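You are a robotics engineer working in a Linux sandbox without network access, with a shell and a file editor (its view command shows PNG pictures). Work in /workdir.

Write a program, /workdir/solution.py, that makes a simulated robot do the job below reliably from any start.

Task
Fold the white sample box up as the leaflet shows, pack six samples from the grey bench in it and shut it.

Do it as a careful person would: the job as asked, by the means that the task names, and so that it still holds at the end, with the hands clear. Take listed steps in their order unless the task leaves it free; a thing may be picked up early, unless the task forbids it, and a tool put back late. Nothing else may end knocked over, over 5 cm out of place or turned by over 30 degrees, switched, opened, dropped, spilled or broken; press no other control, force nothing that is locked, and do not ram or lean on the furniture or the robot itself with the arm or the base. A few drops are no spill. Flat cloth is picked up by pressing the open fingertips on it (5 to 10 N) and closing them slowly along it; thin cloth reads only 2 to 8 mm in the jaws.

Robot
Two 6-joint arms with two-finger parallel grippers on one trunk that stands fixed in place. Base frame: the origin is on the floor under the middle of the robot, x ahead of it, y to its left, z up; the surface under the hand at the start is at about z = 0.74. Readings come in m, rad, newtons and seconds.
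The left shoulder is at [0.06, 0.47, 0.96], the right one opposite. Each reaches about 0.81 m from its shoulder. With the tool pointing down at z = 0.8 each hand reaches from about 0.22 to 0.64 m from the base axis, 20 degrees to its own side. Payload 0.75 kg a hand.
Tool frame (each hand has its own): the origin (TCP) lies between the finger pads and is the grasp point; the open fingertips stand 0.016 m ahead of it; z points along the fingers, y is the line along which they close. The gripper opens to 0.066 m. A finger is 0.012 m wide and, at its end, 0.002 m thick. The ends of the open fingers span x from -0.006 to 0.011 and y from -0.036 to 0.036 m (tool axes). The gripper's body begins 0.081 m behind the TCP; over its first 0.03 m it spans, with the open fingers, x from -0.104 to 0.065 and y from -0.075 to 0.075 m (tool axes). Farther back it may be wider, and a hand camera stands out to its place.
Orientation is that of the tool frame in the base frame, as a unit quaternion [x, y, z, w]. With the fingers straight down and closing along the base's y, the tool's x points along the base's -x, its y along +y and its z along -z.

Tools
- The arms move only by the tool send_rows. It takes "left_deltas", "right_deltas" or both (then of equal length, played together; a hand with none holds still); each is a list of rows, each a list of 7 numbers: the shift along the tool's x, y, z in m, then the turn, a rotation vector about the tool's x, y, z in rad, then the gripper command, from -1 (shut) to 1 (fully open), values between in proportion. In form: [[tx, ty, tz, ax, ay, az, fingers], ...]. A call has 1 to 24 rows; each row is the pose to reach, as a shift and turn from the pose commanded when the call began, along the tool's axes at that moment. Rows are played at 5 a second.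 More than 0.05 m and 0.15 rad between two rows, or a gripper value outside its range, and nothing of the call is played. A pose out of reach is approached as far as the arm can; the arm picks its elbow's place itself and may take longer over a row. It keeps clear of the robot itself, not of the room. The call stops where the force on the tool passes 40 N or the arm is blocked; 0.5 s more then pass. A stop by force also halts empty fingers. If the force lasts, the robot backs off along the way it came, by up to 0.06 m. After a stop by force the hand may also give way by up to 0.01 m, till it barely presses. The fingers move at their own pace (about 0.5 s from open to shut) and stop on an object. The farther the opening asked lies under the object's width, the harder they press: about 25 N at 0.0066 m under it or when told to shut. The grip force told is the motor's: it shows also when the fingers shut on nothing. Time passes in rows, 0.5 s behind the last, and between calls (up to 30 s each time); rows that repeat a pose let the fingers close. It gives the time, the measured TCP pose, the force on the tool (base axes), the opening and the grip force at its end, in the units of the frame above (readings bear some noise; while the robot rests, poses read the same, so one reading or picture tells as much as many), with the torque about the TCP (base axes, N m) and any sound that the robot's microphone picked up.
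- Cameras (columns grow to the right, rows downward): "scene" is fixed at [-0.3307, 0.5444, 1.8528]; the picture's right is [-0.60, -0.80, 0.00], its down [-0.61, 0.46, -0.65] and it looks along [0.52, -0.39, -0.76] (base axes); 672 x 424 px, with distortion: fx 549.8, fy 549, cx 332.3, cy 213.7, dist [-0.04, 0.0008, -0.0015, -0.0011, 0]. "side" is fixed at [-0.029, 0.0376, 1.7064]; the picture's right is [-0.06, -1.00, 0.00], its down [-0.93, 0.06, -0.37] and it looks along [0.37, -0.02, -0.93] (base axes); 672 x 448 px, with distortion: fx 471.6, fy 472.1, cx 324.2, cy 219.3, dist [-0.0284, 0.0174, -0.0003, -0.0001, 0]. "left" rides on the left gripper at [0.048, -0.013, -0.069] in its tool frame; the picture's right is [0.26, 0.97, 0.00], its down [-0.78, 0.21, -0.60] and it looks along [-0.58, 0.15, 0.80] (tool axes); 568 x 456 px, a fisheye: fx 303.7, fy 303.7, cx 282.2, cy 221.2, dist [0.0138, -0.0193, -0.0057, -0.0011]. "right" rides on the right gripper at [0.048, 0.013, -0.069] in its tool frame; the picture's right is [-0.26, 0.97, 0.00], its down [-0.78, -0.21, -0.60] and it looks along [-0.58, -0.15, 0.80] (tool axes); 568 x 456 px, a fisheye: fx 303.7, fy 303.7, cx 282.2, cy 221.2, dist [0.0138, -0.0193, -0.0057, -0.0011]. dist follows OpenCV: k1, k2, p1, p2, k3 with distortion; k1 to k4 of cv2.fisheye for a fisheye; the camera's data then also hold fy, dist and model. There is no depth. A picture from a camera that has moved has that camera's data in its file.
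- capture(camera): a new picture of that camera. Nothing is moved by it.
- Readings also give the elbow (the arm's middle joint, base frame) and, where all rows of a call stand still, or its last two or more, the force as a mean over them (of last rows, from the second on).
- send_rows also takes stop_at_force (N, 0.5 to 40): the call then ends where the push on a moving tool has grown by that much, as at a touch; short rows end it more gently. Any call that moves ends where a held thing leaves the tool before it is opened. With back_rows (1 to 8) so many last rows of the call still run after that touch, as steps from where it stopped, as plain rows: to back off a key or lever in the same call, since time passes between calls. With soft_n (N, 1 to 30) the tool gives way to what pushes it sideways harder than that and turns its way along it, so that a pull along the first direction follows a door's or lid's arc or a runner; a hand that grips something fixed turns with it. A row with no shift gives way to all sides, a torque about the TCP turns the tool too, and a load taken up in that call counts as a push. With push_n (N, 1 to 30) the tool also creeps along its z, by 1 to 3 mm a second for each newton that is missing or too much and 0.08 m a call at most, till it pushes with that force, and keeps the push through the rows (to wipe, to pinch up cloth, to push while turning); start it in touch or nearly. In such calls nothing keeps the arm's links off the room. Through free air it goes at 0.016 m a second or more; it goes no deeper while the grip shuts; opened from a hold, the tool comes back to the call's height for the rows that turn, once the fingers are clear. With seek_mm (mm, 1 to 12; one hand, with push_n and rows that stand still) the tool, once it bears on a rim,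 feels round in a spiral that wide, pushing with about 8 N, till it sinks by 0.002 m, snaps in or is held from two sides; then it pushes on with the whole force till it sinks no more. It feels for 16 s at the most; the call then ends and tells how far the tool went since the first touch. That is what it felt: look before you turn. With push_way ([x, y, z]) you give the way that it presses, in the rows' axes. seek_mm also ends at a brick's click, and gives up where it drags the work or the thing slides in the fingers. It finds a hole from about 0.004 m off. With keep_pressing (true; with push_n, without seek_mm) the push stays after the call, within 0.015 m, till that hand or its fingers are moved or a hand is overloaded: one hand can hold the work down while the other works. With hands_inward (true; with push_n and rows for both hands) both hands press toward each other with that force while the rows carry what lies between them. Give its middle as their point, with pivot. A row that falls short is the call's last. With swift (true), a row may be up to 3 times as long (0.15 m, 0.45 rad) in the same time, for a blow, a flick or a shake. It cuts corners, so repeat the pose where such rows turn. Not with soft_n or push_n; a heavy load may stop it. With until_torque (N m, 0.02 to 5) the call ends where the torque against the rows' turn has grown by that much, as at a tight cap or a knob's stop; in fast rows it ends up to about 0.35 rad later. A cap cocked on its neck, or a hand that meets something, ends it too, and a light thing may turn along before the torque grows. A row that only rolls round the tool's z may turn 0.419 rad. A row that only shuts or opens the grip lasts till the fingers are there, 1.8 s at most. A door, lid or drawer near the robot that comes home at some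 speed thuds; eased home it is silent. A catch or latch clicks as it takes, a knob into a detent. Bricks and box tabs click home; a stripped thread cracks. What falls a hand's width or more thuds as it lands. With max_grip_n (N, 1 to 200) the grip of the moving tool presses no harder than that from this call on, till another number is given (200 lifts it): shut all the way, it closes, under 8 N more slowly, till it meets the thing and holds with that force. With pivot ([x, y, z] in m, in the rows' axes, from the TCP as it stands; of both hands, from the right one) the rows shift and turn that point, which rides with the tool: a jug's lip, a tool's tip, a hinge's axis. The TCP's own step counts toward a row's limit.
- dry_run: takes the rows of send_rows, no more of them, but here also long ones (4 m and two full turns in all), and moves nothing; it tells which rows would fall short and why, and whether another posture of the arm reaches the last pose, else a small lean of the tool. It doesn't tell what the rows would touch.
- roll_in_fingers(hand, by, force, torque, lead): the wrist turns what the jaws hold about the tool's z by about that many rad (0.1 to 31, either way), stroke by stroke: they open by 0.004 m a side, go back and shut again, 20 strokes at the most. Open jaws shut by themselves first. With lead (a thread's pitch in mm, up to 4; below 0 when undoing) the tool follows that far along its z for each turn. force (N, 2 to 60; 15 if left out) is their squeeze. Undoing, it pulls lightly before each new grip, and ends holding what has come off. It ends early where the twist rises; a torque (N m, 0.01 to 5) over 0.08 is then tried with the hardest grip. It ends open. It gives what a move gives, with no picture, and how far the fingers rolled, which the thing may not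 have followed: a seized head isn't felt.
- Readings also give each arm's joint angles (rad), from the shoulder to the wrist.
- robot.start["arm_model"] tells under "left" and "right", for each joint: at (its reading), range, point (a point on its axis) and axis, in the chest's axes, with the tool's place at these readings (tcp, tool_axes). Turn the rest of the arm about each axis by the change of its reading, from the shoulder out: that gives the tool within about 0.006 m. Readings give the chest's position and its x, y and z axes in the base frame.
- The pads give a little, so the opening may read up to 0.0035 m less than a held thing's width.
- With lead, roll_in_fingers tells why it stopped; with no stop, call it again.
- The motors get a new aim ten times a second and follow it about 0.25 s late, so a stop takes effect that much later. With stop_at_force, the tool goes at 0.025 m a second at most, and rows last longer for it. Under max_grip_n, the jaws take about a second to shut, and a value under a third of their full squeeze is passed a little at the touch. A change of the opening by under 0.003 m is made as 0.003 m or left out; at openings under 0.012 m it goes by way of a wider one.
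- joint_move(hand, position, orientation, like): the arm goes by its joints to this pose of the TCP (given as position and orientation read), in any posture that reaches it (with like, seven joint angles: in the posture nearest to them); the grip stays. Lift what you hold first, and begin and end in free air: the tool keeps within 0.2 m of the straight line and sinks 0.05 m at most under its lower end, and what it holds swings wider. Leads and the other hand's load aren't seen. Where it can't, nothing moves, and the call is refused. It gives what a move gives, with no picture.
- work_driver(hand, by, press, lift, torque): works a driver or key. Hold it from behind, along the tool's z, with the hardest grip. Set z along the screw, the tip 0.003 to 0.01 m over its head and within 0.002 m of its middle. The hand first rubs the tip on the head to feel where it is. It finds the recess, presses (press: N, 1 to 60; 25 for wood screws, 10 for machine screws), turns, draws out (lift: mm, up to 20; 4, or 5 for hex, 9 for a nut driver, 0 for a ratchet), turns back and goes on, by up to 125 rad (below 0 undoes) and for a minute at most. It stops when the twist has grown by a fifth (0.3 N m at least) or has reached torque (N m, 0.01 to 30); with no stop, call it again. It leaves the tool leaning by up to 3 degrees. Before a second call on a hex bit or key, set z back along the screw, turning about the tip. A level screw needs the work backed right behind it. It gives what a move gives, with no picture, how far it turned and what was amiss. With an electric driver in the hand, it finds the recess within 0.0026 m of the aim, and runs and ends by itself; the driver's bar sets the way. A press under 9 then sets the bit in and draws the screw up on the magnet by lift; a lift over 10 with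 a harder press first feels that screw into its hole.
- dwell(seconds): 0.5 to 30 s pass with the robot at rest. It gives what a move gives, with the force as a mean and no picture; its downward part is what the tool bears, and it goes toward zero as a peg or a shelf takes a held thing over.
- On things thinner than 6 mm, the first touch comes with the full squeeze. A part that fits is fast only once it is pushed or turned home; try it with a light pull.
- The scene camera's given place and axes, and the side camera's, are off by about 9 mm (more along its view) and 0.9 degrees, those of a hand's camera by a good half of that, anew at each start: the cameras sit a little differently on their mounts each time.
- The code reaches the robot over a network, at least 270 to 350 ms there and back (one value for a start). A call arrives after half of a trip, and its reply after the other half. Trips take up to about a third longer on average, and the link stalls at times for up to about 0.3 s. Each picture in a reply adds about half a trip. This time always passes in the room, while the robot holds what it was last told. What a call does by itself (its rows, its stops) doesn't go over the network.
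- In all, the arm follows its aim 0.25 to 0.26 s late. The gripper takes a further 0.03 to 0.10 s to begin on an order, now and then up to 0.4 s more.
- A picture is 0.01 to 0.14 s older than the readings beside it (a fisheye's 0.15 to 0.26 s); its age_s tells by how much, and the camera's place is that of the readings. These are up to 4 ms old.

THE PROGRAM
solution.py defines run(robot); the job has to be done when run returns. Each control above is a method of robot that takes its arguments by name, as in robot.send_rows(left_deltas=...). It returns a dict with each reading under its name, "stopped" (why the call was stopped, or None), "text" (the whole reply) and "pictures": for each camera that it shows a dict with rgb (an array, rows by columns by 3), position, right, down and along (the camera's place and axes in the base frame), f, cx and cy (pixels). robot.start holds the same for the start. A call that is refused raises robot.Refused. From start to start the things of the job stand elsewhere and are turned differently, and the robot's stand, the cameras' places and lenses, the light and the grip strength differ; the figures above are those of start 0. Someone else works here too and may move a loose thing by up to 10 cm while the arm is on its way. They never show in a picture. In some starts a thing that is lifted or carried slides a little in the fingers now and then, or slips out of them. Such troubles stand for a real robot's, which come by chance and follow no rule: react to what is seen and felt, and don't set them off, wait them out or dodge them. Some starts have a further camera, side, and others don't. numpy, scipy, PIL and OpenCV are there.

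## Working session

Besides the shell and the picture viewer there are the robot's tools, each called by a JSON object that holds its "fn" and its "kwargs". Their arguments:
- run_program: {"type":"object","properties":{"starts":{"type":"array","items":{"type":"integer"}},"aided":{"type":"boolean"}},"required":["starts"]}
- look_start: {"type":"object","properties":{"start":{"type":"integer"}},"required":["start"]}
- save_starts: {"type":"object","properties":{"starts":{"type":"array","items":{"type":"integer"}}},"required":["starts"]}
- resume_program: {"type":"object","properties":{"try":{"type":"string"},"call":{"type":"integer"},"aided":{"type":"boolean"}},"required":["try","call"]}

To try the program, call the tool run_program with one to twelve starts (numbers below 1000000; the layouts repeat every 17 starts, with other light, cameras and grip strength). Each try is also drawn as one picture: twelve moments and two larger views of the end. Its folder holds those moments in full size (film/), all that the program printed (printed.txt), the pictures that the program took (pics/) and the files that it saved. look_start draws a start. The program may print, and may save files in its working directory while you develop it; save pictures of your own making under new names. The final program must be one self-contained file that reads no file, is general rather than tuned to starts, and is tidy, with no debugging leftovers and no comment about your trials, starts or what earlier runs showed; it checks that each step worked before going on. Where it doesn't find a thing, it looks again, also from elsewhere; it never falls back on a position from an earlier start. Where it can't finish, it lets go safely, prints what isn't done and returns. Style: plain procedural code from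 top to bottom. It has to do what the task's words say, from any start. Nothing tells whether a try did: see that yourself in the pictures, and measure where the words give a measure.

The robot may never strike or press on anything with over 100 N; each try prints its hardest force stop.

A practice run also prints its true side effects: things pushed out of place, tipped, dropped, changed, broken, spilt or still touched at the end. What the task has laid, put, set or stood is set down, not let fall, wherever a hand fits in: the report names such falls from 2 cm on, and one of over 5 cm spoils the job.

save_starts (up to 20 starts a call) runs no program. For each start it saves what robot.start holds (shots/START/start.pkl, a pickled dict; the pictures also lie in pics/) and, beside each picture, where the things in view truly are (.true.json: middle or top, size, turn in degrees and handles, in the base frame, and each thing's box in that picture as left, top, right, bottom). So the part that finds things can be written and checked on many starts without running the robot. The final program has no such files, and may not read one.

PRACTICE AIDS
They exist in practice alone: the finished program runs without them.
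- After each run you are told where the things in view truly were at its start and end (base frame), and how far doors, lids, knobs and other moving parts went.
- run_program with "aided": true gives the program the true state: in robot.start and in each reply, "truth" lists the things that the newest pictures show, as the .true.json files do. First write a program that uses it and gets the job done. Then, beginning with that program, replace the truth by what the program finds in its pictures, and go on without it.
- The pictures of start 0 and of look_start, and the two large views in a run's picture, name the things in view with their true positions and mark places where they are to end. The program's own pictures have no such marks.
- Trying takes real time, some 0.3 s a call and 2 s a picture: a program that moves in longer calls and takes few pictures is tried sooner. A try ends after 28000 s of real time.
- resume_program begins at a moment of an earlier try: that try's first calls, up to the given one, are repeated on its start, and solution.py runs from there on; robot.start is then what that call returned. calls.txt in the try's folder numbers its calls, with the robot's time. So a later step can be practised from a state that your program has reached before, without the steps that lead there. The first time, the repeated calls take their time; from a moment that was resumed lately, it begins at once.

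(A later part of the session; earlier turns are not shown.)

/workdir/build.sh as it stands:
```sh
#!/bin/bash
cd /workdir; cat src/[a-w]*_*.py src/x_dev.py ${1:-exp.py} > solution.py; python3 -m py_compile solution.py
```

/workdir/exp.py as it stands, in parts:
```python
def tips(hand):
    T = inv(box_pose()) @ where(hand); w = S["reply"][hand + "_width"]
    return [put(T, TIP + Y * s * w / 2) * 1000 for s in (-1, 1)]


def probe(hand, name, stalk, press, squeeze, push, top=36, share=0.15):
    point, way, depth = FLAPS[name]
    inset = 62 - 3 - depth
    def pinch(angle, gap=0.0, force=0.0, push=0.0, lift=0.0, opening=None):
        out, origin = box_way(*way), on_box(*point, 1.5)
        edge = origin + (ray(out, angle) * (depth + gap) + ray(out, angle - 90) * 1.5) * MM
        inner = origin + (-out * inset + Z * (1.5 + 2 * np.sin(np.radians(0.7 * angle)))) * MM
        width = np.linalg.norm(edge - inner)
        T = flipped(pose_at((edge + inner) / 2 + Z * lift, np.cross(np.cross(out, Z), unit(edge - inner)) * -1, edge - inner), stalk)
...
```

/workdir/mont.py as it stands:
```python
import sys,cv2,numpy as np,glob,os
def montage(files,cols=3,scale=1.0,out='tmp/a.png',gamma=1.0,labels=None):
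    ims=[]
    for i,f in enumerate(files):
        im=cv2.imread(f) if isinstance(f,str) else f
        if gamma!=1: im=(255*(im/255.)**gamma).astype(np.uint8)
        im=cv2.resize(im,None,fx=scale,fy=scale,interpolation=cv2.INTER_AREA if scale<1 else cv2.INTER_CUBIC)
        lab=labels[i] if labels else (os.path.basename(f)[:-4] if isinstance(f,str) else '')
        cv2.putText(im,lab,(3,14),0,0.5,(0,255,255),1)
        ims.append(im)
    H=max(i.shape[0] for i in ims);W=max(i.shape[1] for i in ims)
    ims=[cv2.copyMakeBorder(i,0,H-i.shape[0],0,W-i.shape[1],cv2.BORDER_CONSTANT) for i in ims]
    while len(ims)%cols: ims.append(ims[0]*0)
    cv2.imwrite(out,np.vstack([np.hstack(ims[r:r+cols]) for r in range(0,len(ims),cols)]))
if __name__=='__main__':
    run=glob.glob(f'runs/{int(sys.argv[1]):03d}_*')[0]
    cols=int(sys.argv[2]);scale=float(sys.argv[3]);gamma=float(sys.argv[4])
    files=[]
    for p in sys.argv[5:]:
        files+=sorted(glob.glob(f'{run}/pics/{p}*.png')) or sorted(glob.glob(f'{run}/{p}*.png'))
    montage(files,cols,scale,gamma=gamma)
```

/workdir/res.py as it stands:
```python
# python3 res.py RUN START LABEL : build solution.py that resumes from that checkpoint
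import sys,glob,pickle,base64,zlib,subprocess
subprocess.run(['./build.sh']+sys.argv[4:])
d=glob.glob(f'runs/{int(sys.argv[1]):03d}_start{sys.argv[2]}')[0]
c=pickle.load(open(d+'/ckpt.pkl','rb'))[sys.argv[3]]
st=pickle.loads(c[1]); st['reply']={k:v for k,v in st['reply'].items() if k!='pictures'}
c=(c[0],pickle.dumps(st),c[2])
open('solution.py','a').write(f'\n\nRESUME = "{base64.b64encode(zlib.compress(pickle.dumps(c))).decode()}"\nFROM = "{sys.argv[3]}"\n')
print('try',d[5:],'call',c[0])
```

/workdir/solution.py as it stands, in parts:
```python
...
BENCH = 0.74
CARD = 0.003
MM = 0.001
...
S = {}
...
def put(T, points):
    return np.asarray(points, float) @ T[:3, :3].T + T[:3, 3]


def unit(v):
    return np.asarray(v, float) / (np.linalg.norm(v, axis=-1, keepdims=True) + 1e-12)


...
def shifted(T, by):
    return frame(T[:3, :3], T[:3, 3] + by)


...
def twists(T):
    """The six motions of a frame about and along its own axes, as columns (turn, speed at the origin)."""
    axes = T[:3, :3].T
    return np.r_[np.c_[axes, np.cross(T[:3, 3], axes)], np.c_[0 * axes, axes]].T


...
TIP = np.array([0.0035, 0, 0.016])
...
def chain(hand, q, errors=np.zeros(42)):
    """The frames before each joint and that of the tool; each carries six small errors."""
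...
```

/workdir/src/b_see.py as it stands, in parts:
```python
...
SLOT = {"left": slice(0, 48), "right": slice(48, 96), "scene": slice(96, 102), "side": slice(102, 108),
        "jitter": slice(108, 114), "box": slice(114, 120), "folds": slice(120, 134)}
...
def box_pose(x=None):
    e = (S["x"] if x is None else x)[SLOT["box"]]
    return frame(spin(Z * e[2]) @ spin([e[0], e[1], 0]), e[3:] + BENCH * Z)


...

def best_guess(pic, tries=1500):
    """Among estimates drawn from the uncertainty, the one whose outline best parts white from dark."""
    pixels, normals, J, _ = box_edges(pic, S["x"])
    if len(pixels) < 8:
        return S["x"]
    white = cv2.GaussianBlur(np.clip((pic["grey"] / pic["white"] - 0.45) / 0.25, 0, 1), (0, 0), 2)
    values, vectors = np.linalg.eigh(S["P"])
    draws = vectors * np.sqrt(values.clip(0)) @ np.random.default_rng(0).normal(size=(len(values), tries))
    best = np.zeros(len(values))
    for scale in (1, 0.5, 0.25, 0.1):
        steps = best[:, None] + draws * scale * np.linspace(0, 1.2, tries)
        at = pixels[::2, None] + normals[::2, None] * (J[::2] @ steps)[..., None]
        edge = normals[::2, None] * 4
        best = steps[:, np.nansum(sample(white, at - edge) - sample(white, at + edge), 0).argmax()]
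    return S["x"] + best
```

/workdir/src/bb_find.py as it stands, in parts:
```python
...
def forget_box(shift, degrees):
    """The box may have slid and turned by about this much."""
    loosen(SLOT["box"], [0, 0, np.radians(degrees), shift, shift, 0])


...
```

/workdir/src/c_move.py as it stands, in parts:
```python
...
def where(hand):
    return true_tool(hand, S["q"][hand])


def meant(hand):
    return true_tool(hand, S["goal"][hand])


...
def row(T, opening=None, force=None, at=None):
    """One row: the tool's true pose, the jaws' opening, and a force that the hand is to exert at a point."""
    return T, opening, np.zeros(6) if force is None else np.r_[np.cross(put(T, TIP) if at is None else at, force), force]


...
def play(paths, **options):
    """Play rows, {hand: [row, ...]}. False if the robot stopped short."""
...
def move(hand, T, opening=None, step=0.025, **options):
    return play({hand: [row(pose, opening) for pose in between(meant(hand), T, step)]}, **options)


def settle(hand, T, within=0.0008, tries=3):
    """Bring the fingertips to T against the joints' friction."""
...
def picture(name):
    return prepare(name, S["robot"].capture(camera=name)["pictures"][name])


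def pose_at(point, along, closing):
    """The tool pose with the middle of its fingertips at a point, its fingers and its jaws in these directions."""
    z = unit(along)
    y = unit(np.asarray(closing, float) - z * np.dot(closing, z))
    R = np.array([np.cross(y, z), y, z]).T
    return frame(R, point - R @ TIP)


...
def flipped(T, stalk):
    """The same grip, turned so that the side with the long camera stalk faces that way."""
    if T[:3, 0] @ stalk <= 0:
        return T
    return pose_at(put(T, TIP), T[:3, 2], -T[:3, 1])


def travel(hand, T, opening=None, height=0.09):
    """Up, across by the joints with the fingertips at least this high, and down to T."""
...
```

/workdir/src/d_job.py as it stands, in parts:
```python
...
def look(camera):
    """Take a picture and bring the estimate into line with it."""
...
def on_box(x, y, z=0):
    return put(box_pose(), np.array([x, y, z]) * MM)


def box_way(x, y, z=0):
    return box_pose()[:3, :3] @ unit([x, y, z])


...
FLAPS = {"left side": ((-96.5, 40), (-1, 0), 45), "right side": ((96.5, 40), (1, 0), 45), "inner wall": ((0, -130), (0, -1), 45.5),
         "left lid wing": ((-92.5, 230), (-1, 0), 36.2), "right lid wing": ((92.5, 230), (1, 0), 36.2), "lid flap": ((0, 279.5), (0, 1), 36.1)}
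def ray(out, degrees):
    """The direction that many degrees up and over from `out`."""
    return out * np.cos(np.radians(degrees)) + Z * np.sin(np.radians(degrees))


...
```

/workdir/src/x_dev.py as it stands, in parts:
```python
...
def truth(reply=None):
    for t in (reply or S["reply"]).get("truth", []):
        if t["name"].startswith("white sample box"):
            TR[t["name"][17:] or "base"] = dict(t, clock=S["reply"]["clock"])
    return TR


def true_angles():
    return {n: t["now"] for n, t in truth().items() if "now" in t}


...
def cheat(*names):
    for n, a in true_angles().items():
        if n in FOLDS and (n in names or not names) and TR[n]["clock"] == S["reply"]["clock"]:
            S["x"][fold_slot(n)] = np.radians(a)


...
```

View /workdir/start0/pics/000_scene.png

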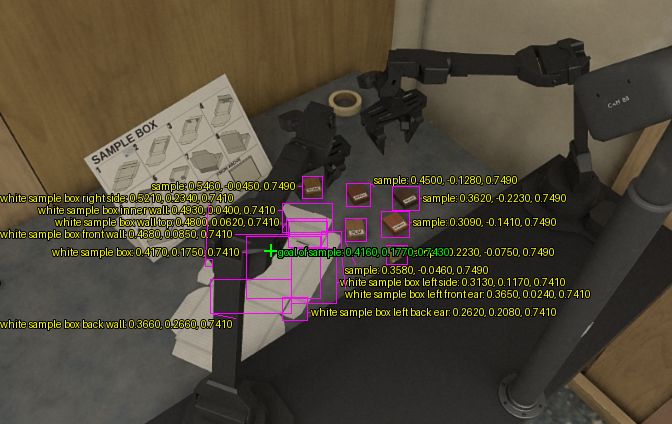

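```bash
cd /workdir; cat runs/018_start7/printed.txt | cut -c1-220; echo ------; cat runs/019_start7/printed.txt | cut -c1-220; ls runs/019_start7 runs/019_start7/pics; cat shots/0/pics/000_side.true.json | head -c 3500
```

```text
right side 20 12 4
   look left err 2,-5,-0.2 
  edge   th=0.0 outer 46.7,-0.0 inner -12.9,2.5 w59.6 g0.1 F 14,2 [0.409, 0.103]
  sq     th=-0.0 outer 44.8,0.2 inner -12.6,2.9 w57.5 g10.2 F 9,21 [0.408, 0.103]
  6      th=5.1 outer 42.6,4.1 inner -14.2,2.7 w56.8 g10.2 F 12,12 [0.406, 0.103]
  12     th=9.5 outer 40.6,7.9 inner -14.8,2.6 w55.7 g9.4 F 13,13 [0.405, 0.104]
  18     th=0.0 outer 22.7,8.5 inner -15.0,2.6 w38.2 g0.3 F 3,16 [0.403, 0.104]
Traceback (most recent call last):
  File "solution.py", line 1082, in run
    experiment(robot)
    ~~~~~~~~~~^^^^^^^
  File "solution.py", line 1141, in experiment
    probe("left", "right side", -Y, 20, 12, 4)
    ~~~~~^^^^^^^^^^^^^^^^^^^^^^^^^^^^^^^^^^^^^
  File "solution.py", line 1136, in probe
    move(hand, shifted(T, Z * 0.04), 0.06, step=0.015, max_grip_n=200)
    ~~~~^^^^^^^^^^^^^^^^^^^^^^^^^^^^^^^^^^^^^^^^^^^^^^^^^^^^^^^^^^^^^^
  File "solution.py", line 608, in move
    return play({hand: [row(pose, opening) for pose in between(meant(hand), T, step)]}, **options)
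  File "solution.py", line 599, in play
    reply = note(S["robot"].send_rows(**rows, **options))
                 ~~~~~~~~~~~~~~~~~~~~^^^^^^^^^^^^^^^^^^^
  File "solution.py", line 1057, in call
    return getattr(self.robot, name)(**kw)
           ~~~~~~~~~~~~~~~~~~~~~~~~~^^^^^^
Refused: row 1 steps farther than a row can; nothing moved
------
right side 30 20 0
   look left err 2,-5,-0.2 
  edge   th=0.0 outer 46.4,-0.3 inner -12.6,2.6 w59.1 g0.9 F 4,1 [0.408, 0.103]
  sq     th=0.1 outer 45.1,0.4 inner -11.9,2.8 w57.0 g19.5 F -7,33 [0.408, 0.103]
  6      th=6.2 outer 44.7,4.8 inner -12.1,2.7 w56.8 g18.7 F 9,22 [0.408, 0.103]
  12     th=11.4 outer 44.2,8.7 inner -12.1,2.7 w56.6 g16.9 F 10,21 [0.408, 0.103]
  18     th=0.0 outer 8.5,4.4 inner -2.9,2.6 w11.5 g0.3 F -5,22 [0.411, 0.103]
  rest   th=0.1 outer 43.5,52.0 inner -15.9,41.4 w60.3 g0.0 F 0,-5 [0.401, 0.105]
left side 27 16 0
   look left err 2,-3,-0.2 
  edge   th=0.0 outer 46.4,-0.9 inner -12.6,2.0 w59.1 g0.1 F 5,10 [0.4, 0.105]
  sq     th=-0.0 outer 44.7,-1.1 inner -12.5,1.9 w57.3 g16.1 F -3,28 [0.4, 0.105]
  6      th=5.9 outer 44.7,3.5 inner -12.3,2.0 w57.0 g15.3 F 3,24 [0.4, 0.105]
  12     th=11.4 outer 44.3,7.5 inner -12.2,1.9 w56.8 g14.8 F 4,24 [0.4, 0.105]
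  18     th=17.2 outer 42.8,12.4 inner -12.7,2.3 w56.4 g15.8 F 5,25 [0.4, 0.105]
  24     th=22.2 outer 41.6,16.0 inner -12.6,2.1 w55.9 g14.6 F 6,26 [0.4, 0.105]
  30     th=26.3 outer 40.1,19.0 inner -6.3,2.5 w49.2 g11.6 F 6,27 [0.4, 0.105]
  36     th=27.1 outer 40.1,19.7 inner 1.6,2.7 w42.1 g16.1 F 11,27 [0.4, 0.105]
  rest   th=8.8 outer 39.6,66.8 inner -15.5,42.2 w60.3 g0.2 F 2,-5 [0.406, 0.105]
right lid wing 20 12 0
   look left err 1,-4,-0.5 
  edge   th=0.0 outer 36.3,-1.2 inner -23.4,1.6 w59.8 g0.8 F 10,1 [0.405, 0.105]
  sq     th=0.0 outer 36.1,-1.1 inner -23.0,1.7 w59.1 g10.0 F -2,19 [0.405, 0.105]
  6      th=5.5 outer 35.6,2.5 inner -23.1,1.7 w58.7 g9.6 F 9,11 [0.405, 0.105]
  12     th=11.7 outer 35.1,6.3 inner -22.9,1.6 w58.2 g9.8 F 7,9 [0.405, 0.105]
  18     th=0.0 outer 18.6,6.4 inner -22.5,1.6 w41.4 g1.2 F -2,16 [0.406, 0.105]
  rest   th=0.0 outer 33.7,48.5 inner -25.6,40.4 w59.8 g0.0 F -2,-5 [0.405, 0.105]
left lid wing 30 25 0
   look left err 2,-4,-1.5 
  edge   th=-0.1 outer 39.0,1.4 inner -20.7,4.1 w59.8 g1.3 F 7,20 [0.405, 0.106]
   ## stopped in row 3 (left hand): the force on the tool passed its limit at 46 N (the readings are from after the stop); the commanded pose is now the measured one
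  sq     th=-0.1 outer 38.1,1.4 inner -7.9,2.7 w46.0 g0.5 F 1,3 [0.406, 0.106]
  6      th=0.0 outer 15.8,1.9 inner 5.2,1.6 w10.6 g0.7 F 2,18 [0.406, 0.107]
  rest   th=0.2 outer 33.8,44.8 inner -26.0,45.0 w59.8 g0.1 F 1,-5 [0.41, 0.107]
runs/019_start7:
calls.txt
ckpt.pkl
film
film.png
log.pkl
pics
printed.txt
solution.py

runs/019_start7/pics:
100_left.json
100_left.png
102_left.json
102_left.png
110_left.json
110_left.png
112_left.json
112_left.png
116_left.json
116_left.png
119_left.json
119_left.png
125_left.json
125_left.png
127_left.json
127_left.png
130_left.json
130_left.png
137_left.json
137_left.png
145_left.json
145_left.png
147_left.json
147_left.png
150_left.json
150_left.png
153_left.json
153_left.png
161_left.json
161_left.png
163_left.json
163_left.png
{"time_s": 0.0, "things": [{"name": "white sample box", "centre": [0.417, 0.175, 0.741], "size": [0.193, 0.163, 0.003], "yaw": 29.0, "tilt": 0, "foot_top_z": [0.74, 0.743], "box": [201, 166, 306, 255]}, {"name": "sample", "centre": [0.546, -0.045, 0.749], "size": [0.046, 0.056, 0.018], "yaw": -113.0, "tilt": 0, "foot_top_z": [0.74, 0.758], "box": [333, 130, 360, 159]}, {"name": "white sample box inside", "top": [0.416, 0.177, 0.743], "size": [0.166, 0.126], "yaw": 29.0}, {"name": "sample", "centre": [0.45, -0.128, 0.749], "size": [0.046, 0.056, 0.018], "yaw": -103.0, "tilt": 0, "foot_top_z": [0.74, 0.758], "box": [374, 165, 397, 193]}, {"name": "sample", "centre": [0.358, -0.046, 0.749], "size": [0.046, 0.056, 0.018], "yaw": -118.0, "tilt": 0, "foot_top_z": [0.74, 0.758], "box": [339, 203, 368, 235]}, {"name": "sample", "centre": [0.223, -0.075, 0.749], "size": [0.046, 0.056, 0.018], "yaw": -118.0, "tilt": 0, "foot_top_z": [0.74, 0.758], "box": [357, 261, 388, 291]}, {"name": "sample", "centre": [0.362, -0.223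, 0.749], "size": [0.046, 0.056, 0.018], "yaw": -96.0, "tilt": 0, "foot_top_z": [0.74, 0.758], "box": [422, 200, 445, 227]}, {"name": "sample", "centre": [0.309, -0.141, 0.749], "size": [0.046, 0.056, 0.018], "yaw": -95.0, "tilt": 0, "foot_top_z": [0.74, 0.758], "box": [387, 224, 411, 251]}, {"name": "white sample box left side", "centre": [0.313, 0.117, 0.741], "moves": "turns", "axis": [-0.49, 0.87, 0.0], "pivot": [0.333, 0.128, 0.741], "now": 0.0, "shut_open": [90.0, 0.0], "box": [243, 218, 316, 271]}, {"name": "white sample box left front ear", "centre": [0.365, 0.024, 0.741], "handles": [[0.384, 0.009, 0.741]], "moves": "turns", "axis": [-0.87, -0.49, 0.0], "pivot": [0.351, 0.049, 0.741], "now": -0.0, "shut_open": [90.0, 0.0], "box": [306, 205, 335, 233]}, {"name": "white sample box front wall", "centre": [0.468, 0.085, 0.741], "moves": "turns", "axis": [-0.87, -0.49, 0.0], "pivot": [0.457, 0.104, 0.741], "now": -0.0, "shut_open": [90.0, 0.0], "box": [266, 149, 324, 217]}, {"name": "white sample box wall top", "centre": [0.48, 0.062, 0.741], "moves": "turns", "axis": [-0.87, -0.49, 0.0], "pivot": [0.479, 0.065, 0.741], "now": -0.0, "shut_open": [90.0, 0.0], "box": [296, 166, 325, 205]}, {"name": "white sample box left back ear", "centre": [0.262, 0.208, 0.741], "handles": [[0.261, 0.229, 0.741]], "moves": "turns", "axis": [0.87, 0.49, 0.0], "pivot": [0.274, 0.185, 0.741], "now": 0.0, "shut_open": [90.0, 0.0], "box": [222, 255, 252, 279]}, {"name": "white sample box inner wall", "centre": [0.493, 0.04, 0.741], "handles": [[0.5, 0.027, 0.741]], "moves": "turns", "axis": [-0.87, -0.49, 0.0], "pivot": [0.482, 0.059, 0.741], "now": 0.0, "shut_open": [90.0, 0.0], "box": [295, 149, 340, 204]}, {"name": "white sample box back wall", "centre": [0.366, 0.266, 0.741], "moves":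 "turns", "axis": [0.87, 0.49, 0.0], "pivot": [0.377, 0.247, 0.741], "now": -0.0, "shut_open": [90.0, 0.0], "box": [182, 186, 241, 266]}, {"name": "white sample box right side", "centre": [0.521, 0.234, 0.741], "moves": "turns", "axis": [0.49, -0.87, 0.0], "pivot": [0.501, 0.223, 0.741], "now": 0.0, "shut_open": [90.0, 0.0], "box": [207, 169, 226, 182]}]}
```

```bash
cd /workdir; for r in 016_start2 016_start7 017_start2 017_start7 011_start4 011_start11 010_start4 010_start11 008_start4 008_start11; do echo "== $r"; cut -c1-200 runs/$r/printed.txt | grep -v '^  File\|^    ' | head -30; done
```

```text
== 016_start2
   look left err -7,-3,4.2 
   look left err -4,3,1.5 
   look right err -5,-3,-0.7 
   look right err -4,-2,-0.6 
   look right err -4,-2,-0.6 
35s surveyed: box 465,236,31 
Traceback (most recent call last):
<run_path>.Stuck: I see 5 samples, not six
== 016_start7
   look left err 4,-1,-0.3 
   look left err 4,-2,-0.6 
   look left err 5,-2,-0.5 
   look right err 5,-3,-0.4 
   look right err 2,-6,-1.1 
   look right err 2,-5,-0.9 
33s surveyed: box 389,145,8 
Traceback (most recent call last):
<run_path>.Stuck: I see 5 samples, not six
== 017_start2
   look left err -7,-3,4.2 
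   look left err -3,3,1.3 
   look left err -2,3,-0.1 
   look right err -5,-3,-0.7 
   look right err -4,-2,-0.6 
   look right err -4,-2,-0.5 
35s surveyed: box 465,236,31 
   ## stopped in row 5 (right hand): the held thing left the tool; the commanded pose is now the measured one
Traceback (most recent call last):
<run_path>.Stuck: the right hand was stopped on its way
== 017_start7
   look left err 4,-1,-0.3 
   look left err 4,-2,-0.6 
   look left err 5,-2,-0.5 
   look right err 5,-3,-0.4 
   look right err 2,-6,-1.1 
   look right err 3,-5,-1.0 
33s surveyed: box 389,145,8 
144s cleared: box 389,145,8 
ckpt cleared 57
   look left err 2,-5,-0.9 
   look left err 2,-5,-0.2 
   look left err 1,-5,-0.2 
   look left err 2,-5,-0.2 
201s shifted: box 408,103,2 
ckpt shifted 74
   look left err 3,-4,-0.3 
210s hover: box 408,103,2  |l -113,38,7 lag 1.4,-2.0,0.9 w63.0 g0 F-1,2,-4
212s edge: box 407,103,2  |l -113,40,0 lag -1.7,-0.3,-1.2 w58.7 g0 F-3,3,9
219s squeeze: box 407,103,2  |l -113,40,0 lag -0.8,-0.2,-1.2 w57.5 g10 F-2,-4,20
224s lifted: box 402,106,2 ls=5 |l -93,47,3 lag 8.5,7.2,-19.0 w0.0 g18 F-3,1,5
228s rest: box 412,101,3 ls=5 |l -100,40,56 lag -2.1,-0.5,-1.5 w63.3 g0 F-0,0,-5
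   look left err 1,-2,-1.2 ls28/5
236s hover: box 412,101,3 ls?=5 |l 115,39,9 lag 1.0,-0.5,2.6 w63.3 g0 F-16,11,2
239s edge: box 412,101,3 ls?=5 |l 114,40,1 lag 2.4,-0.4,-0.8 w58.9 g0 F13,-9,1
246s squeeze: box 411,102,3 ls?=5 |l 112,41,1 lag 0.4,0.6,-0.7 w57.5 g10 F8,-4,22
250s lifted: box 410,103,3 ls?=5 |l 87,44,3 lag -14.8,4.0,-19.3 w0.7 g0 F2,-2,6
254s rest: box 410,103,3 ls?=5 |l 98,40,57 lag -0.1,-0.0,-0.7 w62.8 g0 F10,-7,-4
   look right err 1,-4,-0.6 ls33/5
262s pin: box 410,103,4 ls?=5 |r -1,-66,4 lag -0.7,-0.7,-2.1 w59.8 g0 F-2,-0,18
   look left err 1,-2,-1.7 ls29/5
== 011_start4
38s edge: box 447,206,-4  |l -113,-0,1 lag 1.7,-0.2,-0.4 w59.5 g0 F7,-5,-0
40s press: box 447,206,-4  |l -113,-0,1 lag -0.0,-0.3,-0.6 w59.4 g0 F4,-3,14
41s squeeze: box 447,206,-4  |l -114,-0,1 lag -0.5,-0.3,-0.7 w57.8 g7 F5,-4,13
44s lift: box 447,206,-4  |l -113,-0,7 lag -0.2,-0.3,-1.2 w55.0 g0 F-2,1,15
46s lift: box 447,206,-4  |l -110,-0,13 lag 0.3,-0.4,-2.1 w51.3 g0 F-5,2,12
48s back: box 447,206,-4  |l -112,-0,9 lag -0.2,-0.2,-1.3 w54.0 g0 F7,-6,4
51s level: box 448,206,-4  |l -117,0,3 lag -0.6,0.3,-0.4 w65.8 g0 F6,-4,-0
== 011_start11
38s edge: box 477,227,0  |l -114,1,1 lag 0.8,0.6,-0.1 w60.1 g1 F7,-3,-1
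39s press: box 477,227,0  |l -114,1,1 lag -0.0,0.8,-0.1 w60.1 g2 F3,-2,19
41s squeeze: box 477,227,0  |l -114,1,1 lag 0.0,0.9,-0.1 w59.3 g9 F4,-1,20
43s lift: box 477,227,0 ls=16 |l -114,1,8 lag -0.1,0.5,-0.2 w58.5 g6 F-6,4,21
47s lift: box 477,226,0 ls=34 |l -111,-0,14 lag 0.1,-0.0,-0.6 w56.6 g10 F-10,4,25
48s back: box 477,226,0 ls=23 |l -113,0,10 lag -0.4,0.4,-0.5 w57.7 g7 F4,-3,14
51s level: box 478,226,0 ls=13 |l -117,1,3 lag 0.5,0.9,-0.0 w65.5 g0 F6,-3,1
54s squeeze: box 476,226,0 ls=14 |l -116,1,3 lag -2.1,1.1,0.3 w56.2 g4 F-8,5,25
58s lift 41: box 476,226,0 ls=65 |l -107,-0,20 lag -3.4,-0.4,-0.8 w48.4 g11 F-16,9,30
65s level: box 480,225,0 ls=31 |l -115,-0,3 lag -0.2,-0.3,-0.3 w62.4 g0 F7,-4,1
   ## stopped in row 24 (left hand): the held thing left the tool; the commanded pose is now the measured one
Traceback (most recent call last):
<run_path>.Stuck
== 010_start4
38s edge: box 448,206,-3  |l -111,-2,4 lag -5.6,-2.2,-0.3 w66.0 g0 F-10,4,8
40s press: box 448,206,-3  |l -112,-2,1 lag -0.4,-1.7,-0.3 w65.3 g0 F2,-3,14
41s squeeze: box 447,205,-4  |l -113,-2,1 lag -1.7,-1.5,-0.2 w61.2 g2 F0,-2,16
44s lift: box 447,205,-4  |l -113,-1,7 lag -1.9,-1.1,-1.1 w60.0 g0 F-4,2,15
47s lift: box 447,205,-4  |l -110,-1,13 lag -1.7,-1.0,-2.0 w55.9 g0 F-6,3,14
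48s back: box 447,205,-4  |l -112,-1,10 lag -2.0,-1.0,-1.2 w58.7 g0 F5,-5,5
51s level: box 449,206,-3  |l -114,-1,3 lag -1.5,-0.8,-0.2 w65.5 g0 F6,-4,0
== 010_start11
37s edge: box 480,226,1  |l -113,-1,4 lag -7.0,-0.8,-0.1 w65.9 g0 F-12,6,13
39s press: box 480,226,1  |l -113,-0,1 lag -0.7,-0.2,-0.1 w64.7 g0 F2,-1,20
40s squeeze: box 479,226,0  |l -113,0,1 lag 0.2,0.2,-0.1 w60.8 g3 F2,-2,21
42s lift: box 479,226,0  |l -112,-0,7 lag 0.2,-0.1,-0.6 w59.7 g0 F-4,3,19
45s lift: box 478,226,0  |l -109,-0,13 lag 1.0,-0.4,-1.6 w54.6 g0 F-7,4,23
48s back: box 478,226,0  |l -112,-0,10 lag -0.8,-0.0,-0.4 w60.1 g0 F4,-3,14
50s level: box 479,226,0  |l -115,-0,3 lag -1.3,-0.1,-0.0 w65.5 g0 F5,-3,3
== 008_start4
left view 182 253
left view 133 187
left view 130 180
left view 165 236
38s down: box [0.448, 0.206, 0.741] -3.0 t0 |  | l tip [-111.5   -1.9    1.2] lag [-0.  -1.9  9.7] w 66.0 g 0.1 F [-12.5   9.5  27.8]
40s squeeze: box [0.448, 0.206, 0.741] -3.0 t0 |  | l tip [-112.1   -2.1    0.9] lag [-0.9 -2.1  9.4] w 64.5 g 5.1 F [-7.9  6.9 29.4]
42s lift 6 w57: box [0.45, 0.205, 0.741] -3.0 t0 | ls=4 | l tip [-109.6   -2.7    2.7] lag [ 3.1 -2.7  8.8] w 60.7 g 8.5 F [-11.    7.2  22.6]
44s lift 12 w57: box [0.45, 0.205, 0.741] -3.0 t0 | ls=10 | l tip [-109.    -3.1    5.5] lag [ 3.4 -3.1  9.3] w 60.4 g 7.8 F [-9.4  6.6 21.4]
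46s lift 18 w57: box [0.45, 0.205, 0.741] -3.0 t0 | ls=17 | l tip [-108.5   -3.     7.9] lag [ 3.4 -3.   9.5] w 59.8 g 5.6 F [-9.4  6.3 20.4]
48s lift 24 w56: box [0.45, 0.205, 0.741] -3.0 t0 | ls=4 | l tip [-106.2   -3.2    9.8] lag [ 4.9 -3.2  9. ] w 55.0 g 0.0 F [-4.8  2.4 14.8]
50s lift 30 w56: box [0.44, 0.205, 0.741] -4.0 t0 | ls=4 | l tip [-104.    -1.9    7.9] lag [ 6.1 -1.9  5.1] w 28.1 g 0.5 F [-2.1  2.7  6.6]
52s lift 40 w55: box [0.432, 0.205, 0.742] -5.0 t0 | ls=4 | l tip [-108.7   -0.4    6.5] lag [-0.7 -0.4  0.4] w 0.0 g 14.2 F [-8.1  4.1  2.4]
54s shut: box [0.432, 0.205, 0.742] -5.0 t0 | ls=4 | l tip [-108.5   -0.6    6.6] lag [-0.5 -0.6  0.5] w 0.0 g 14.1 F [-7.6  3.3  1.6]
56s open: box [0.443, 0.203, 0.742] -5.0 t0 | ls=4 | l tip [-109.3   -1.3   17.8] lag [-1.4 -1.3 -0.4] w 50.3 g 0.1 F [ 2.  -1.8 -4.8]
58s away: box [0.443, 0.203, 0.742] -5.0 t0 | ls=4 | l tip [-127.     0.4   85. ] lag [ 1.   0.4 -1.2] w 50.3 g 0.0 F [ 8.6 -4.9 -3.5]
65s wait: box [0.443, 0.203, 0.742] -5.0 t0 | ls=4
71s wait: box [0.443, 0.203, 0.742] -5.0 t0 | ls=4
== 008_start11
left view 176 251
left view 128 181
left view 140 189
left view 180 236
37s down: box [0.48, 0.226, 0.741] 1.0 t0 |  | l tip [-110.9   -1.     1.6] lag [ 0.6 -1.  12.2] w 65.9 g 0.2 F [-10.7   9.4  28. ]
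39s squeeze: box [0.48, 0.226, 0.741] 0.0 t0 |  | l tip [-112.6   -1.     0.9] lag [-1.3 -1.  11.4] w 62.0 g 8.1 F [-11.    7.8  30.4]
41s lift 6 w57: box [0.482, 0.225, 0.741] 1.0 t0 | ls=4 | l tip [-109.1   -2.8    2.8] lag [ 3.6 -2.8 11. ] w 58.9 g 7.8 F [-10.2   7.5  20.8]
43s lift 12 w57: box [0.482, 0.224, 0.741] 1.0 t0 | ls=11 | l tip [-108.6   -3.1    5.5] lag [ 3.8 -3.1 11.3] w 58.5 g 8.1 F [-12.8   8.6  24.2]
46s lift 18 w57: box [0.483, 0.224, 0.741] 1.0 t0 | ls=17 | l tip [-108.    -3.4    7.9] lag [ 3.8 -3.4 11.4] w 58.1 g 8.0 F [-8.8  6.4 19.7]
47s lift 24 w56: box [0.483, 0.224, 0.741] 1.0 t0 | ls=23 | l tip [-107.1   -3.3   10.5] lag [ 4.  -3.3 11.8] w 57.3 g 8.0 F [-9.4  6.  18.6]
49s lift 30 w56: box [0.483, 0.224, 0.741] 1.0 t0 | ls=30 | l tip [-106.2   -3.6   12.7] lag [ 3.9 -3.6 11.9] w 56.6 g 7.9 F [-7.9  4.8 18.6]
52s lift 40 w55: box [0.483, 0.224, 0.741] 1.0 t0 | ls=40 | l tip [-104.8   -3.9   16.4] lag [ 3.2 -3.9 12.2] w 53.8 g 6.0 F [-8.2  4.3 17.3]
54s lift 50 w53: box [0.483, 0.224, 0.741] 1.0 t0 | ls=45 | l tip [-107.2   -3.9   18.2] lag [-1.9 -3.9 11.2] w 46.4 g 6.1 F [-11.7   5.5  16.8]
   ## stopped in row 1 (left hand): the held thing left the tool; the commanded pose is now the measured one
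stopped: stopped in row 1 (left hand): the held thing left the tool; the commanded pose is now the measured one
55s lift 60 w52: box [0.482, 0.225, 0.742] 1.0 t0 | ls=18 | l tip [-104.3   -3.3   11.6] lag [-2.1 -3.3  2.2] w 20.3 g 0.1 F [-2.2  0.5  0.2]
58s shut: box [0.482, 0.225, 0.742] 1.0 t0 | ls=18 | l tip [-103.9   -3.5   11.2] lag [-1.8 -3.5  1.8] w 0.0 g 2.2 F [ 6.2 -2.6 -1.7]
60s open: box [0.489, 0.225, 0.742] 1.0 t0 | ls=18 | l tip [-107.3   -3.8   25.4] lag [-5.2 -3.8  4. ] w 49.5 g 0.0 F [ 8.4 -4.8 -4.9]
61s away: box [0.489, 0.225, 0.742] 1.0 t0 | ls=18 | l tip [-137.4   -1.5   89.3] lag [-15.3  -1.5  -0.1] w 49.5 g 0.1 F [ 8.8 -4.4 -4.5]
68s wait: box [0.489, 0.225, 0.742] 1.0 t0 | ls=18
74s wait: box [0.489, 0.225, 0.742] 1.0 t0 | ls=18
```

```bash
cd /workdir
ls runs/019_start7/pics/*.png | tr '\n' ' '; python3 - <<'E'
import cv2,glob,numpy as np
from mont import montage
fs=sorted(glob.glob('runs/019_start7/pics/*_left.png'))
print(fs)
sel=[fs[i] for i in (1,2,5,6,7,9,10)]
ims=[cv2.imread(f)[130:330,150:470] for f in sel]
montage(ims,2,2.2,gamma=0.6,labels=[f[-12:] for f in sel])
E
```

```text
runs/019_start7/pics/100_left.png runs/019_start7/pics/102_left.png runs/019_start7/pics/110_left.png runs/019_start7/pics/112_left.png runs/019_start7/pics/116_left.png runs/019_start7/pics/119_left.png runs/019_start7/pics/125_left.png runs/019_start7/pics/127_left.png runs/019_start7/pics/130_left.png runs/019_start7/pics/137_left.png runs/019_start7/pics/145_left.png runs/019_start7/pics/147_left.png runs/019_start7/pics/150_left.png runs/019_start7/pics/153_left.png runs/019_start7/pics/161_left.png runs/019_start7/pics/163_left.png ['runs/019_start7/pics/100_left.png', 'runs/019_start7/pics/102_left.png', 'runs/019_start7/pics/110_left.png', 'runs/019_start7/pics/112_left.png',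 'runs/019_start7/pics/116_left.png', 'runs/019_start7/pics/119_left.png', 'runs/019_start7/pics/125_left.png', 'runs/019_start7/pics/127_left.png', 'runs/019_start7/pics/130_left.png', 'runs/019_start7/pics/137_left.png', 'runs/019_start7/pics/145_left.png', 'runs/019_start7/pics/147_left.png', 'runs/019_start7/pics/150_left.png', 'runs/019_start7/pics/153_left.png', 'runs/019_start7/pics/161_left.png', 'runs/019_start7/pics/163_left.png']
```

View /workdir/tmp/a.png

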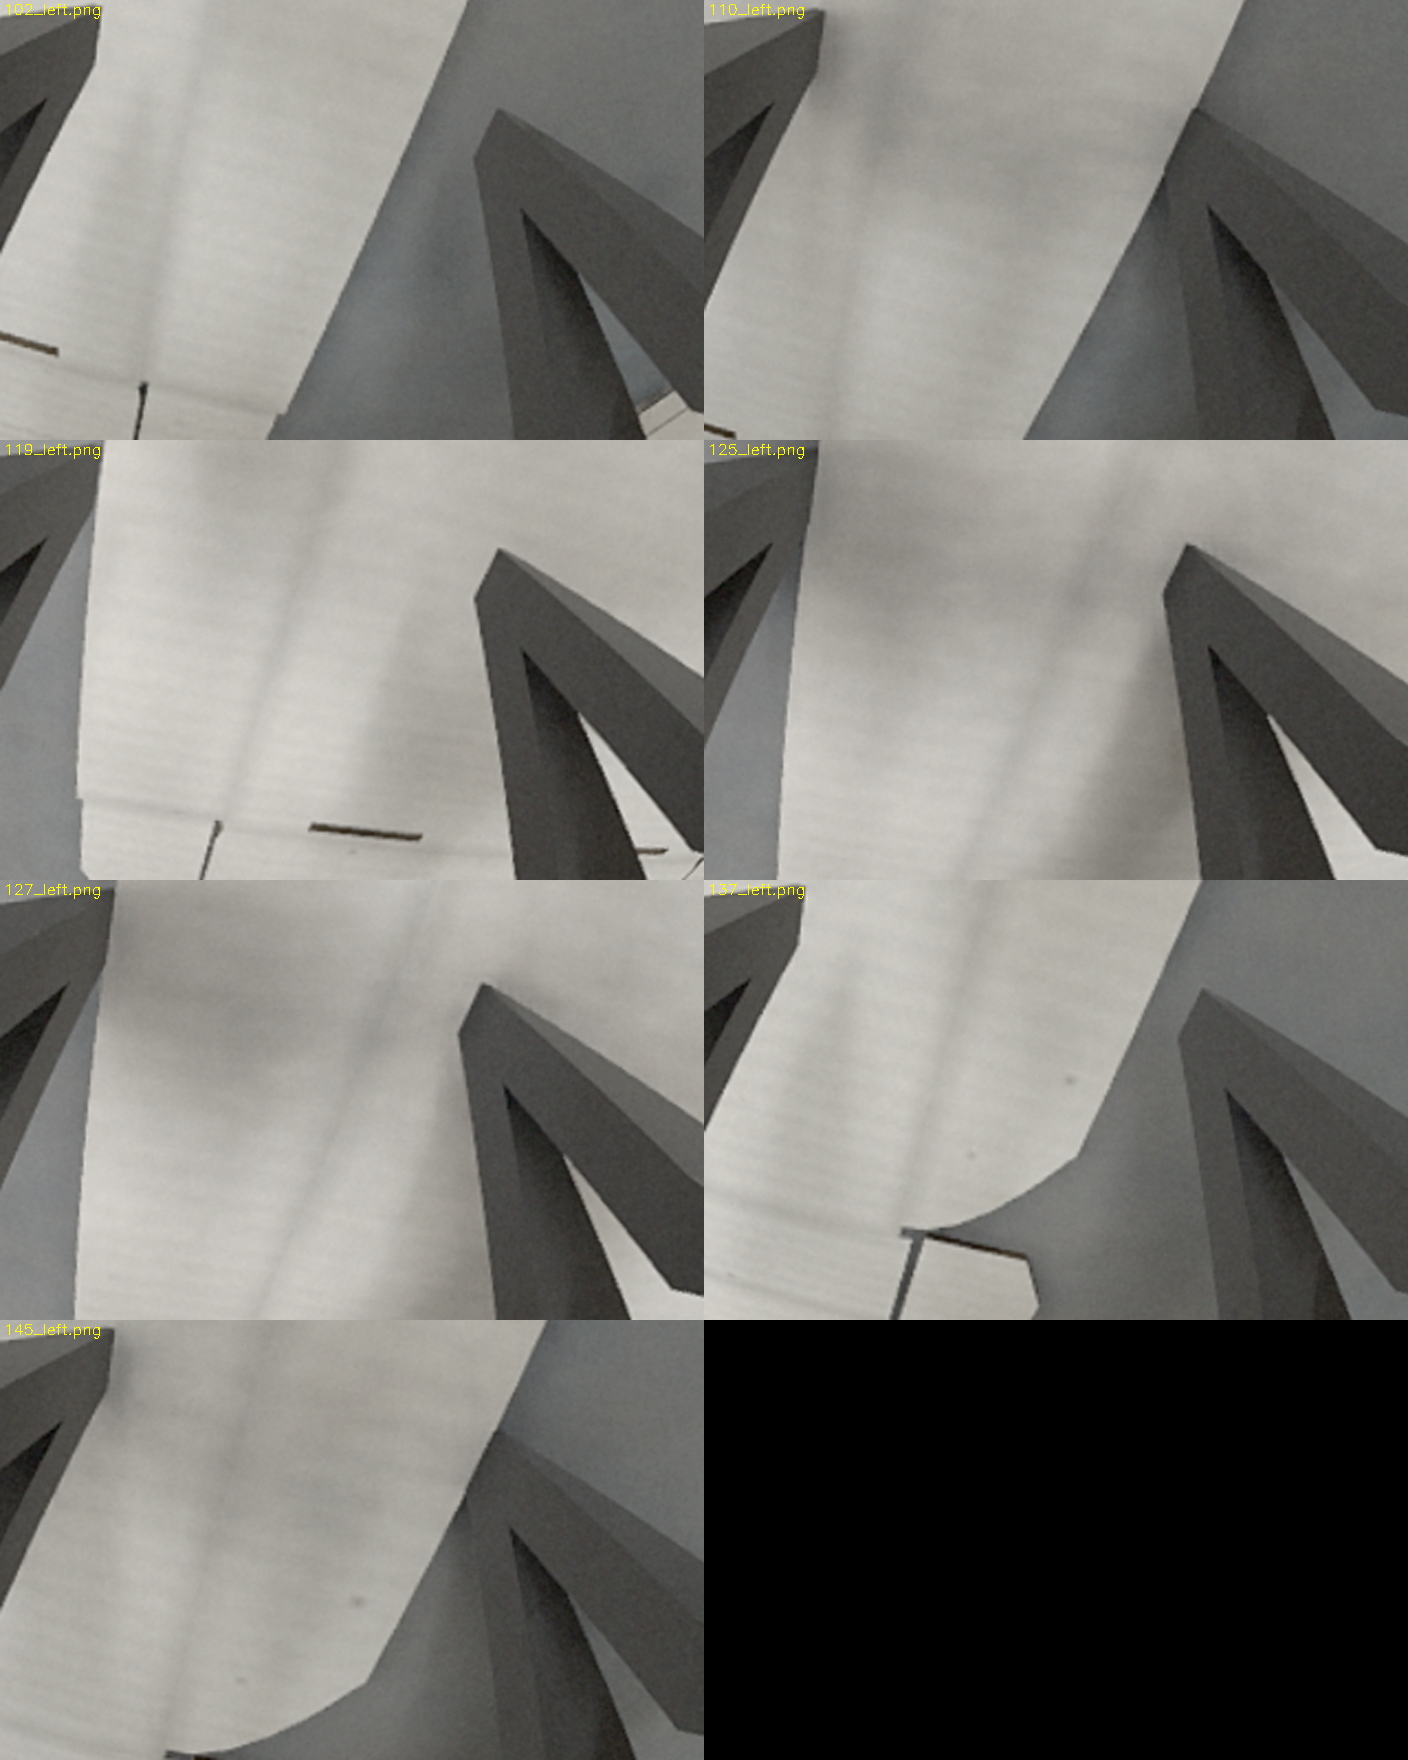

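```bash
cd /workdir; python3 - <<'E'
s=open('src/b_see.py').read()
s=s.replace('''def best_guess(''','''def felt(hand, point, height):
    """Learn from a touch that this point of the tool is that high over the bench."""
    frames = chain(hand, S["q"][hand], S["x"][SLOT[hand]])
    at, J = put(frames[-1], point), np.zeros(len(S["x"]))
    J[SLOT[hand].start:SLOT[hand].stop - 6] = np.r_[np.cross(at, Z), Z] @ np.hstack([twists(T) for T in frames])
    gain = S["P"] @ J / (J @ S["P"] @ J + 0.0001 ** 2)
    S["x"], S["P"] = S["x"] + gain * (BENCH + height - at[2]), S["P"] - np.outer(gain, J @ S["P"])


def best_guess(''')
open('src/b_see.py','w').write(s)
e=open('exp.py').read()
e=e[:e.index('def probe')]+'''
def probe(hand, name, stalk, press, squeeze, push, top=42, share=0.3):
    point, way, depth = FLAPS[name]
    inset = 62 - 3 - depth
    def pinch(angle, gap=0.0, force=0.0, push=0.0, lift=0.0, opening=None, share=0, up=(0, 0)):
        out, origin = box_way(*way), on_box(*point, 1.5)
        edge = origin + (ray(out, angle) * (depth + gap) + ray(out, angle - 90) * 1.5 + Z * up[0]) * MM
        inner = origin + (-out * inset + Z * (up[1] + 1.5 + 2 * np.sin(np.radians(0.7 * angle)))) * MM
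        width = np.linalg.norm(edge - inner)
        T = flipped(pose_at((edge + inner) / 2 + Z * lift, np.cross(np.cross(out, Z), unit(edge - inner)) * -1, edge - inner), stalk)
        return row(T, width if opening is None else opening, -Z * force - out * push, inner + share * (edge - inner))
    def say(label, pic=False):
        if pic: picture(hand)
        w3 = np.r_[way, 0]; o = np.r_[point, 0]
        a, b = sorted(tips(hand), key=lambda p: -(p - o) @ w3)
        r = S["reply"]; F = np.array(r[hand + "_force"]) @ box_pose()[:3, :3]
        print(f"  {label:6s} th={true_angles()[name]:.1f} outer {(a - o) @ w3:.1f},{a[2]:.1f} inner {(b - o) @ w3:.1f},{b[2]:.1f} w{r[hand + '_width'] * 1000:.1f} g{r[hand + '_grasp_force']:.1f} F {F @ w3:.0f},{F[2]:.0f}", truth()["base"]["centre"][:2])
    def tip(outer):
        return TIP + Y * S["reply"][hand + "_width"] / 2 * np.sign(where(hand)[:3, 1] @ box_way(*way)) * (1 if outer else -1)
    print(name, press, squeeze, push)
    travel(hand, pinch(0, 4, lift=0.03)[0], pinch(0, 4)[1])
    look(hand)
    move(hand, pinch(0, 4, lift=0.005, up=(3, 0))[0], step=0.01)
    settle(hand, pinch(0, 4, lift=0.005, up=(3, 0))[0])
    play({hand: [pinch(0, 4, lift=0.002, up=(3, 0))] + [pinch(0, 4, f, up=(3, 0)) for f in (0, 6, 12, 12)]})
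    say("inner")
    felt(hand, tip(False), CARD)
    play({hand: [pinch(0, 4, up=(3, 2)), pinch(0, 4, up=(2, 4))] + [pinch(0, 4, f, up=(0, 3), share=1) for f in (0, 6, 12, 12)]})
    say("outer")
    felt(hand, tip(True), 0)
    play({hand: [pinch(0, g, 5, up=(0, u), share=1) for g, u in ((4, 2), (2, 1), (0, 1), (-1, 1))]})
    say("edge")
    play({hand: [pinch(0, 0, press * k, push * k, opening=S["opening"][hand], share=share) for k in (0.7, 1)] + [pinch(0, 0, press, push, opening=0, share=share)] * 2}, max_grip_n=squeeze)
    say("sq")
    for a in range(0, top, 6):
        play({hand: [pinch(angle, 0, press - 3, push, opening=0) for angle in (a + 3, a + 6)]})
        say(f"{a + 6}")
        if S["reply"][hand + "_width"] < 0.045: break
    play({hand: [pinch(20, 6, lift=0.015)] * 2}) if S["reply"][hand + "_width"] > 0.045 else None
    T = meant(hand)
    move(hand, shifted(T, Z * 0.04), 0.06, step=0.015, max_grip_n=200)
    forget_box(0.004, 1); cheat(); say("rest")


def experiment(robot):
    probe("left", "right side", -Y, 25, 12, 0)
    probe("left", "left side", -Y, 25, 12, 0)
    probe("left", "right lid wing", -Y, 25, 12, 0)
    probe("left", "left lid wing", -Y, 25, 12, 0)
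'''
open('exp.py','w').write(e)
E
python3 res.py 17 7 shifted
```

```text
try 017_start7 call 74
```

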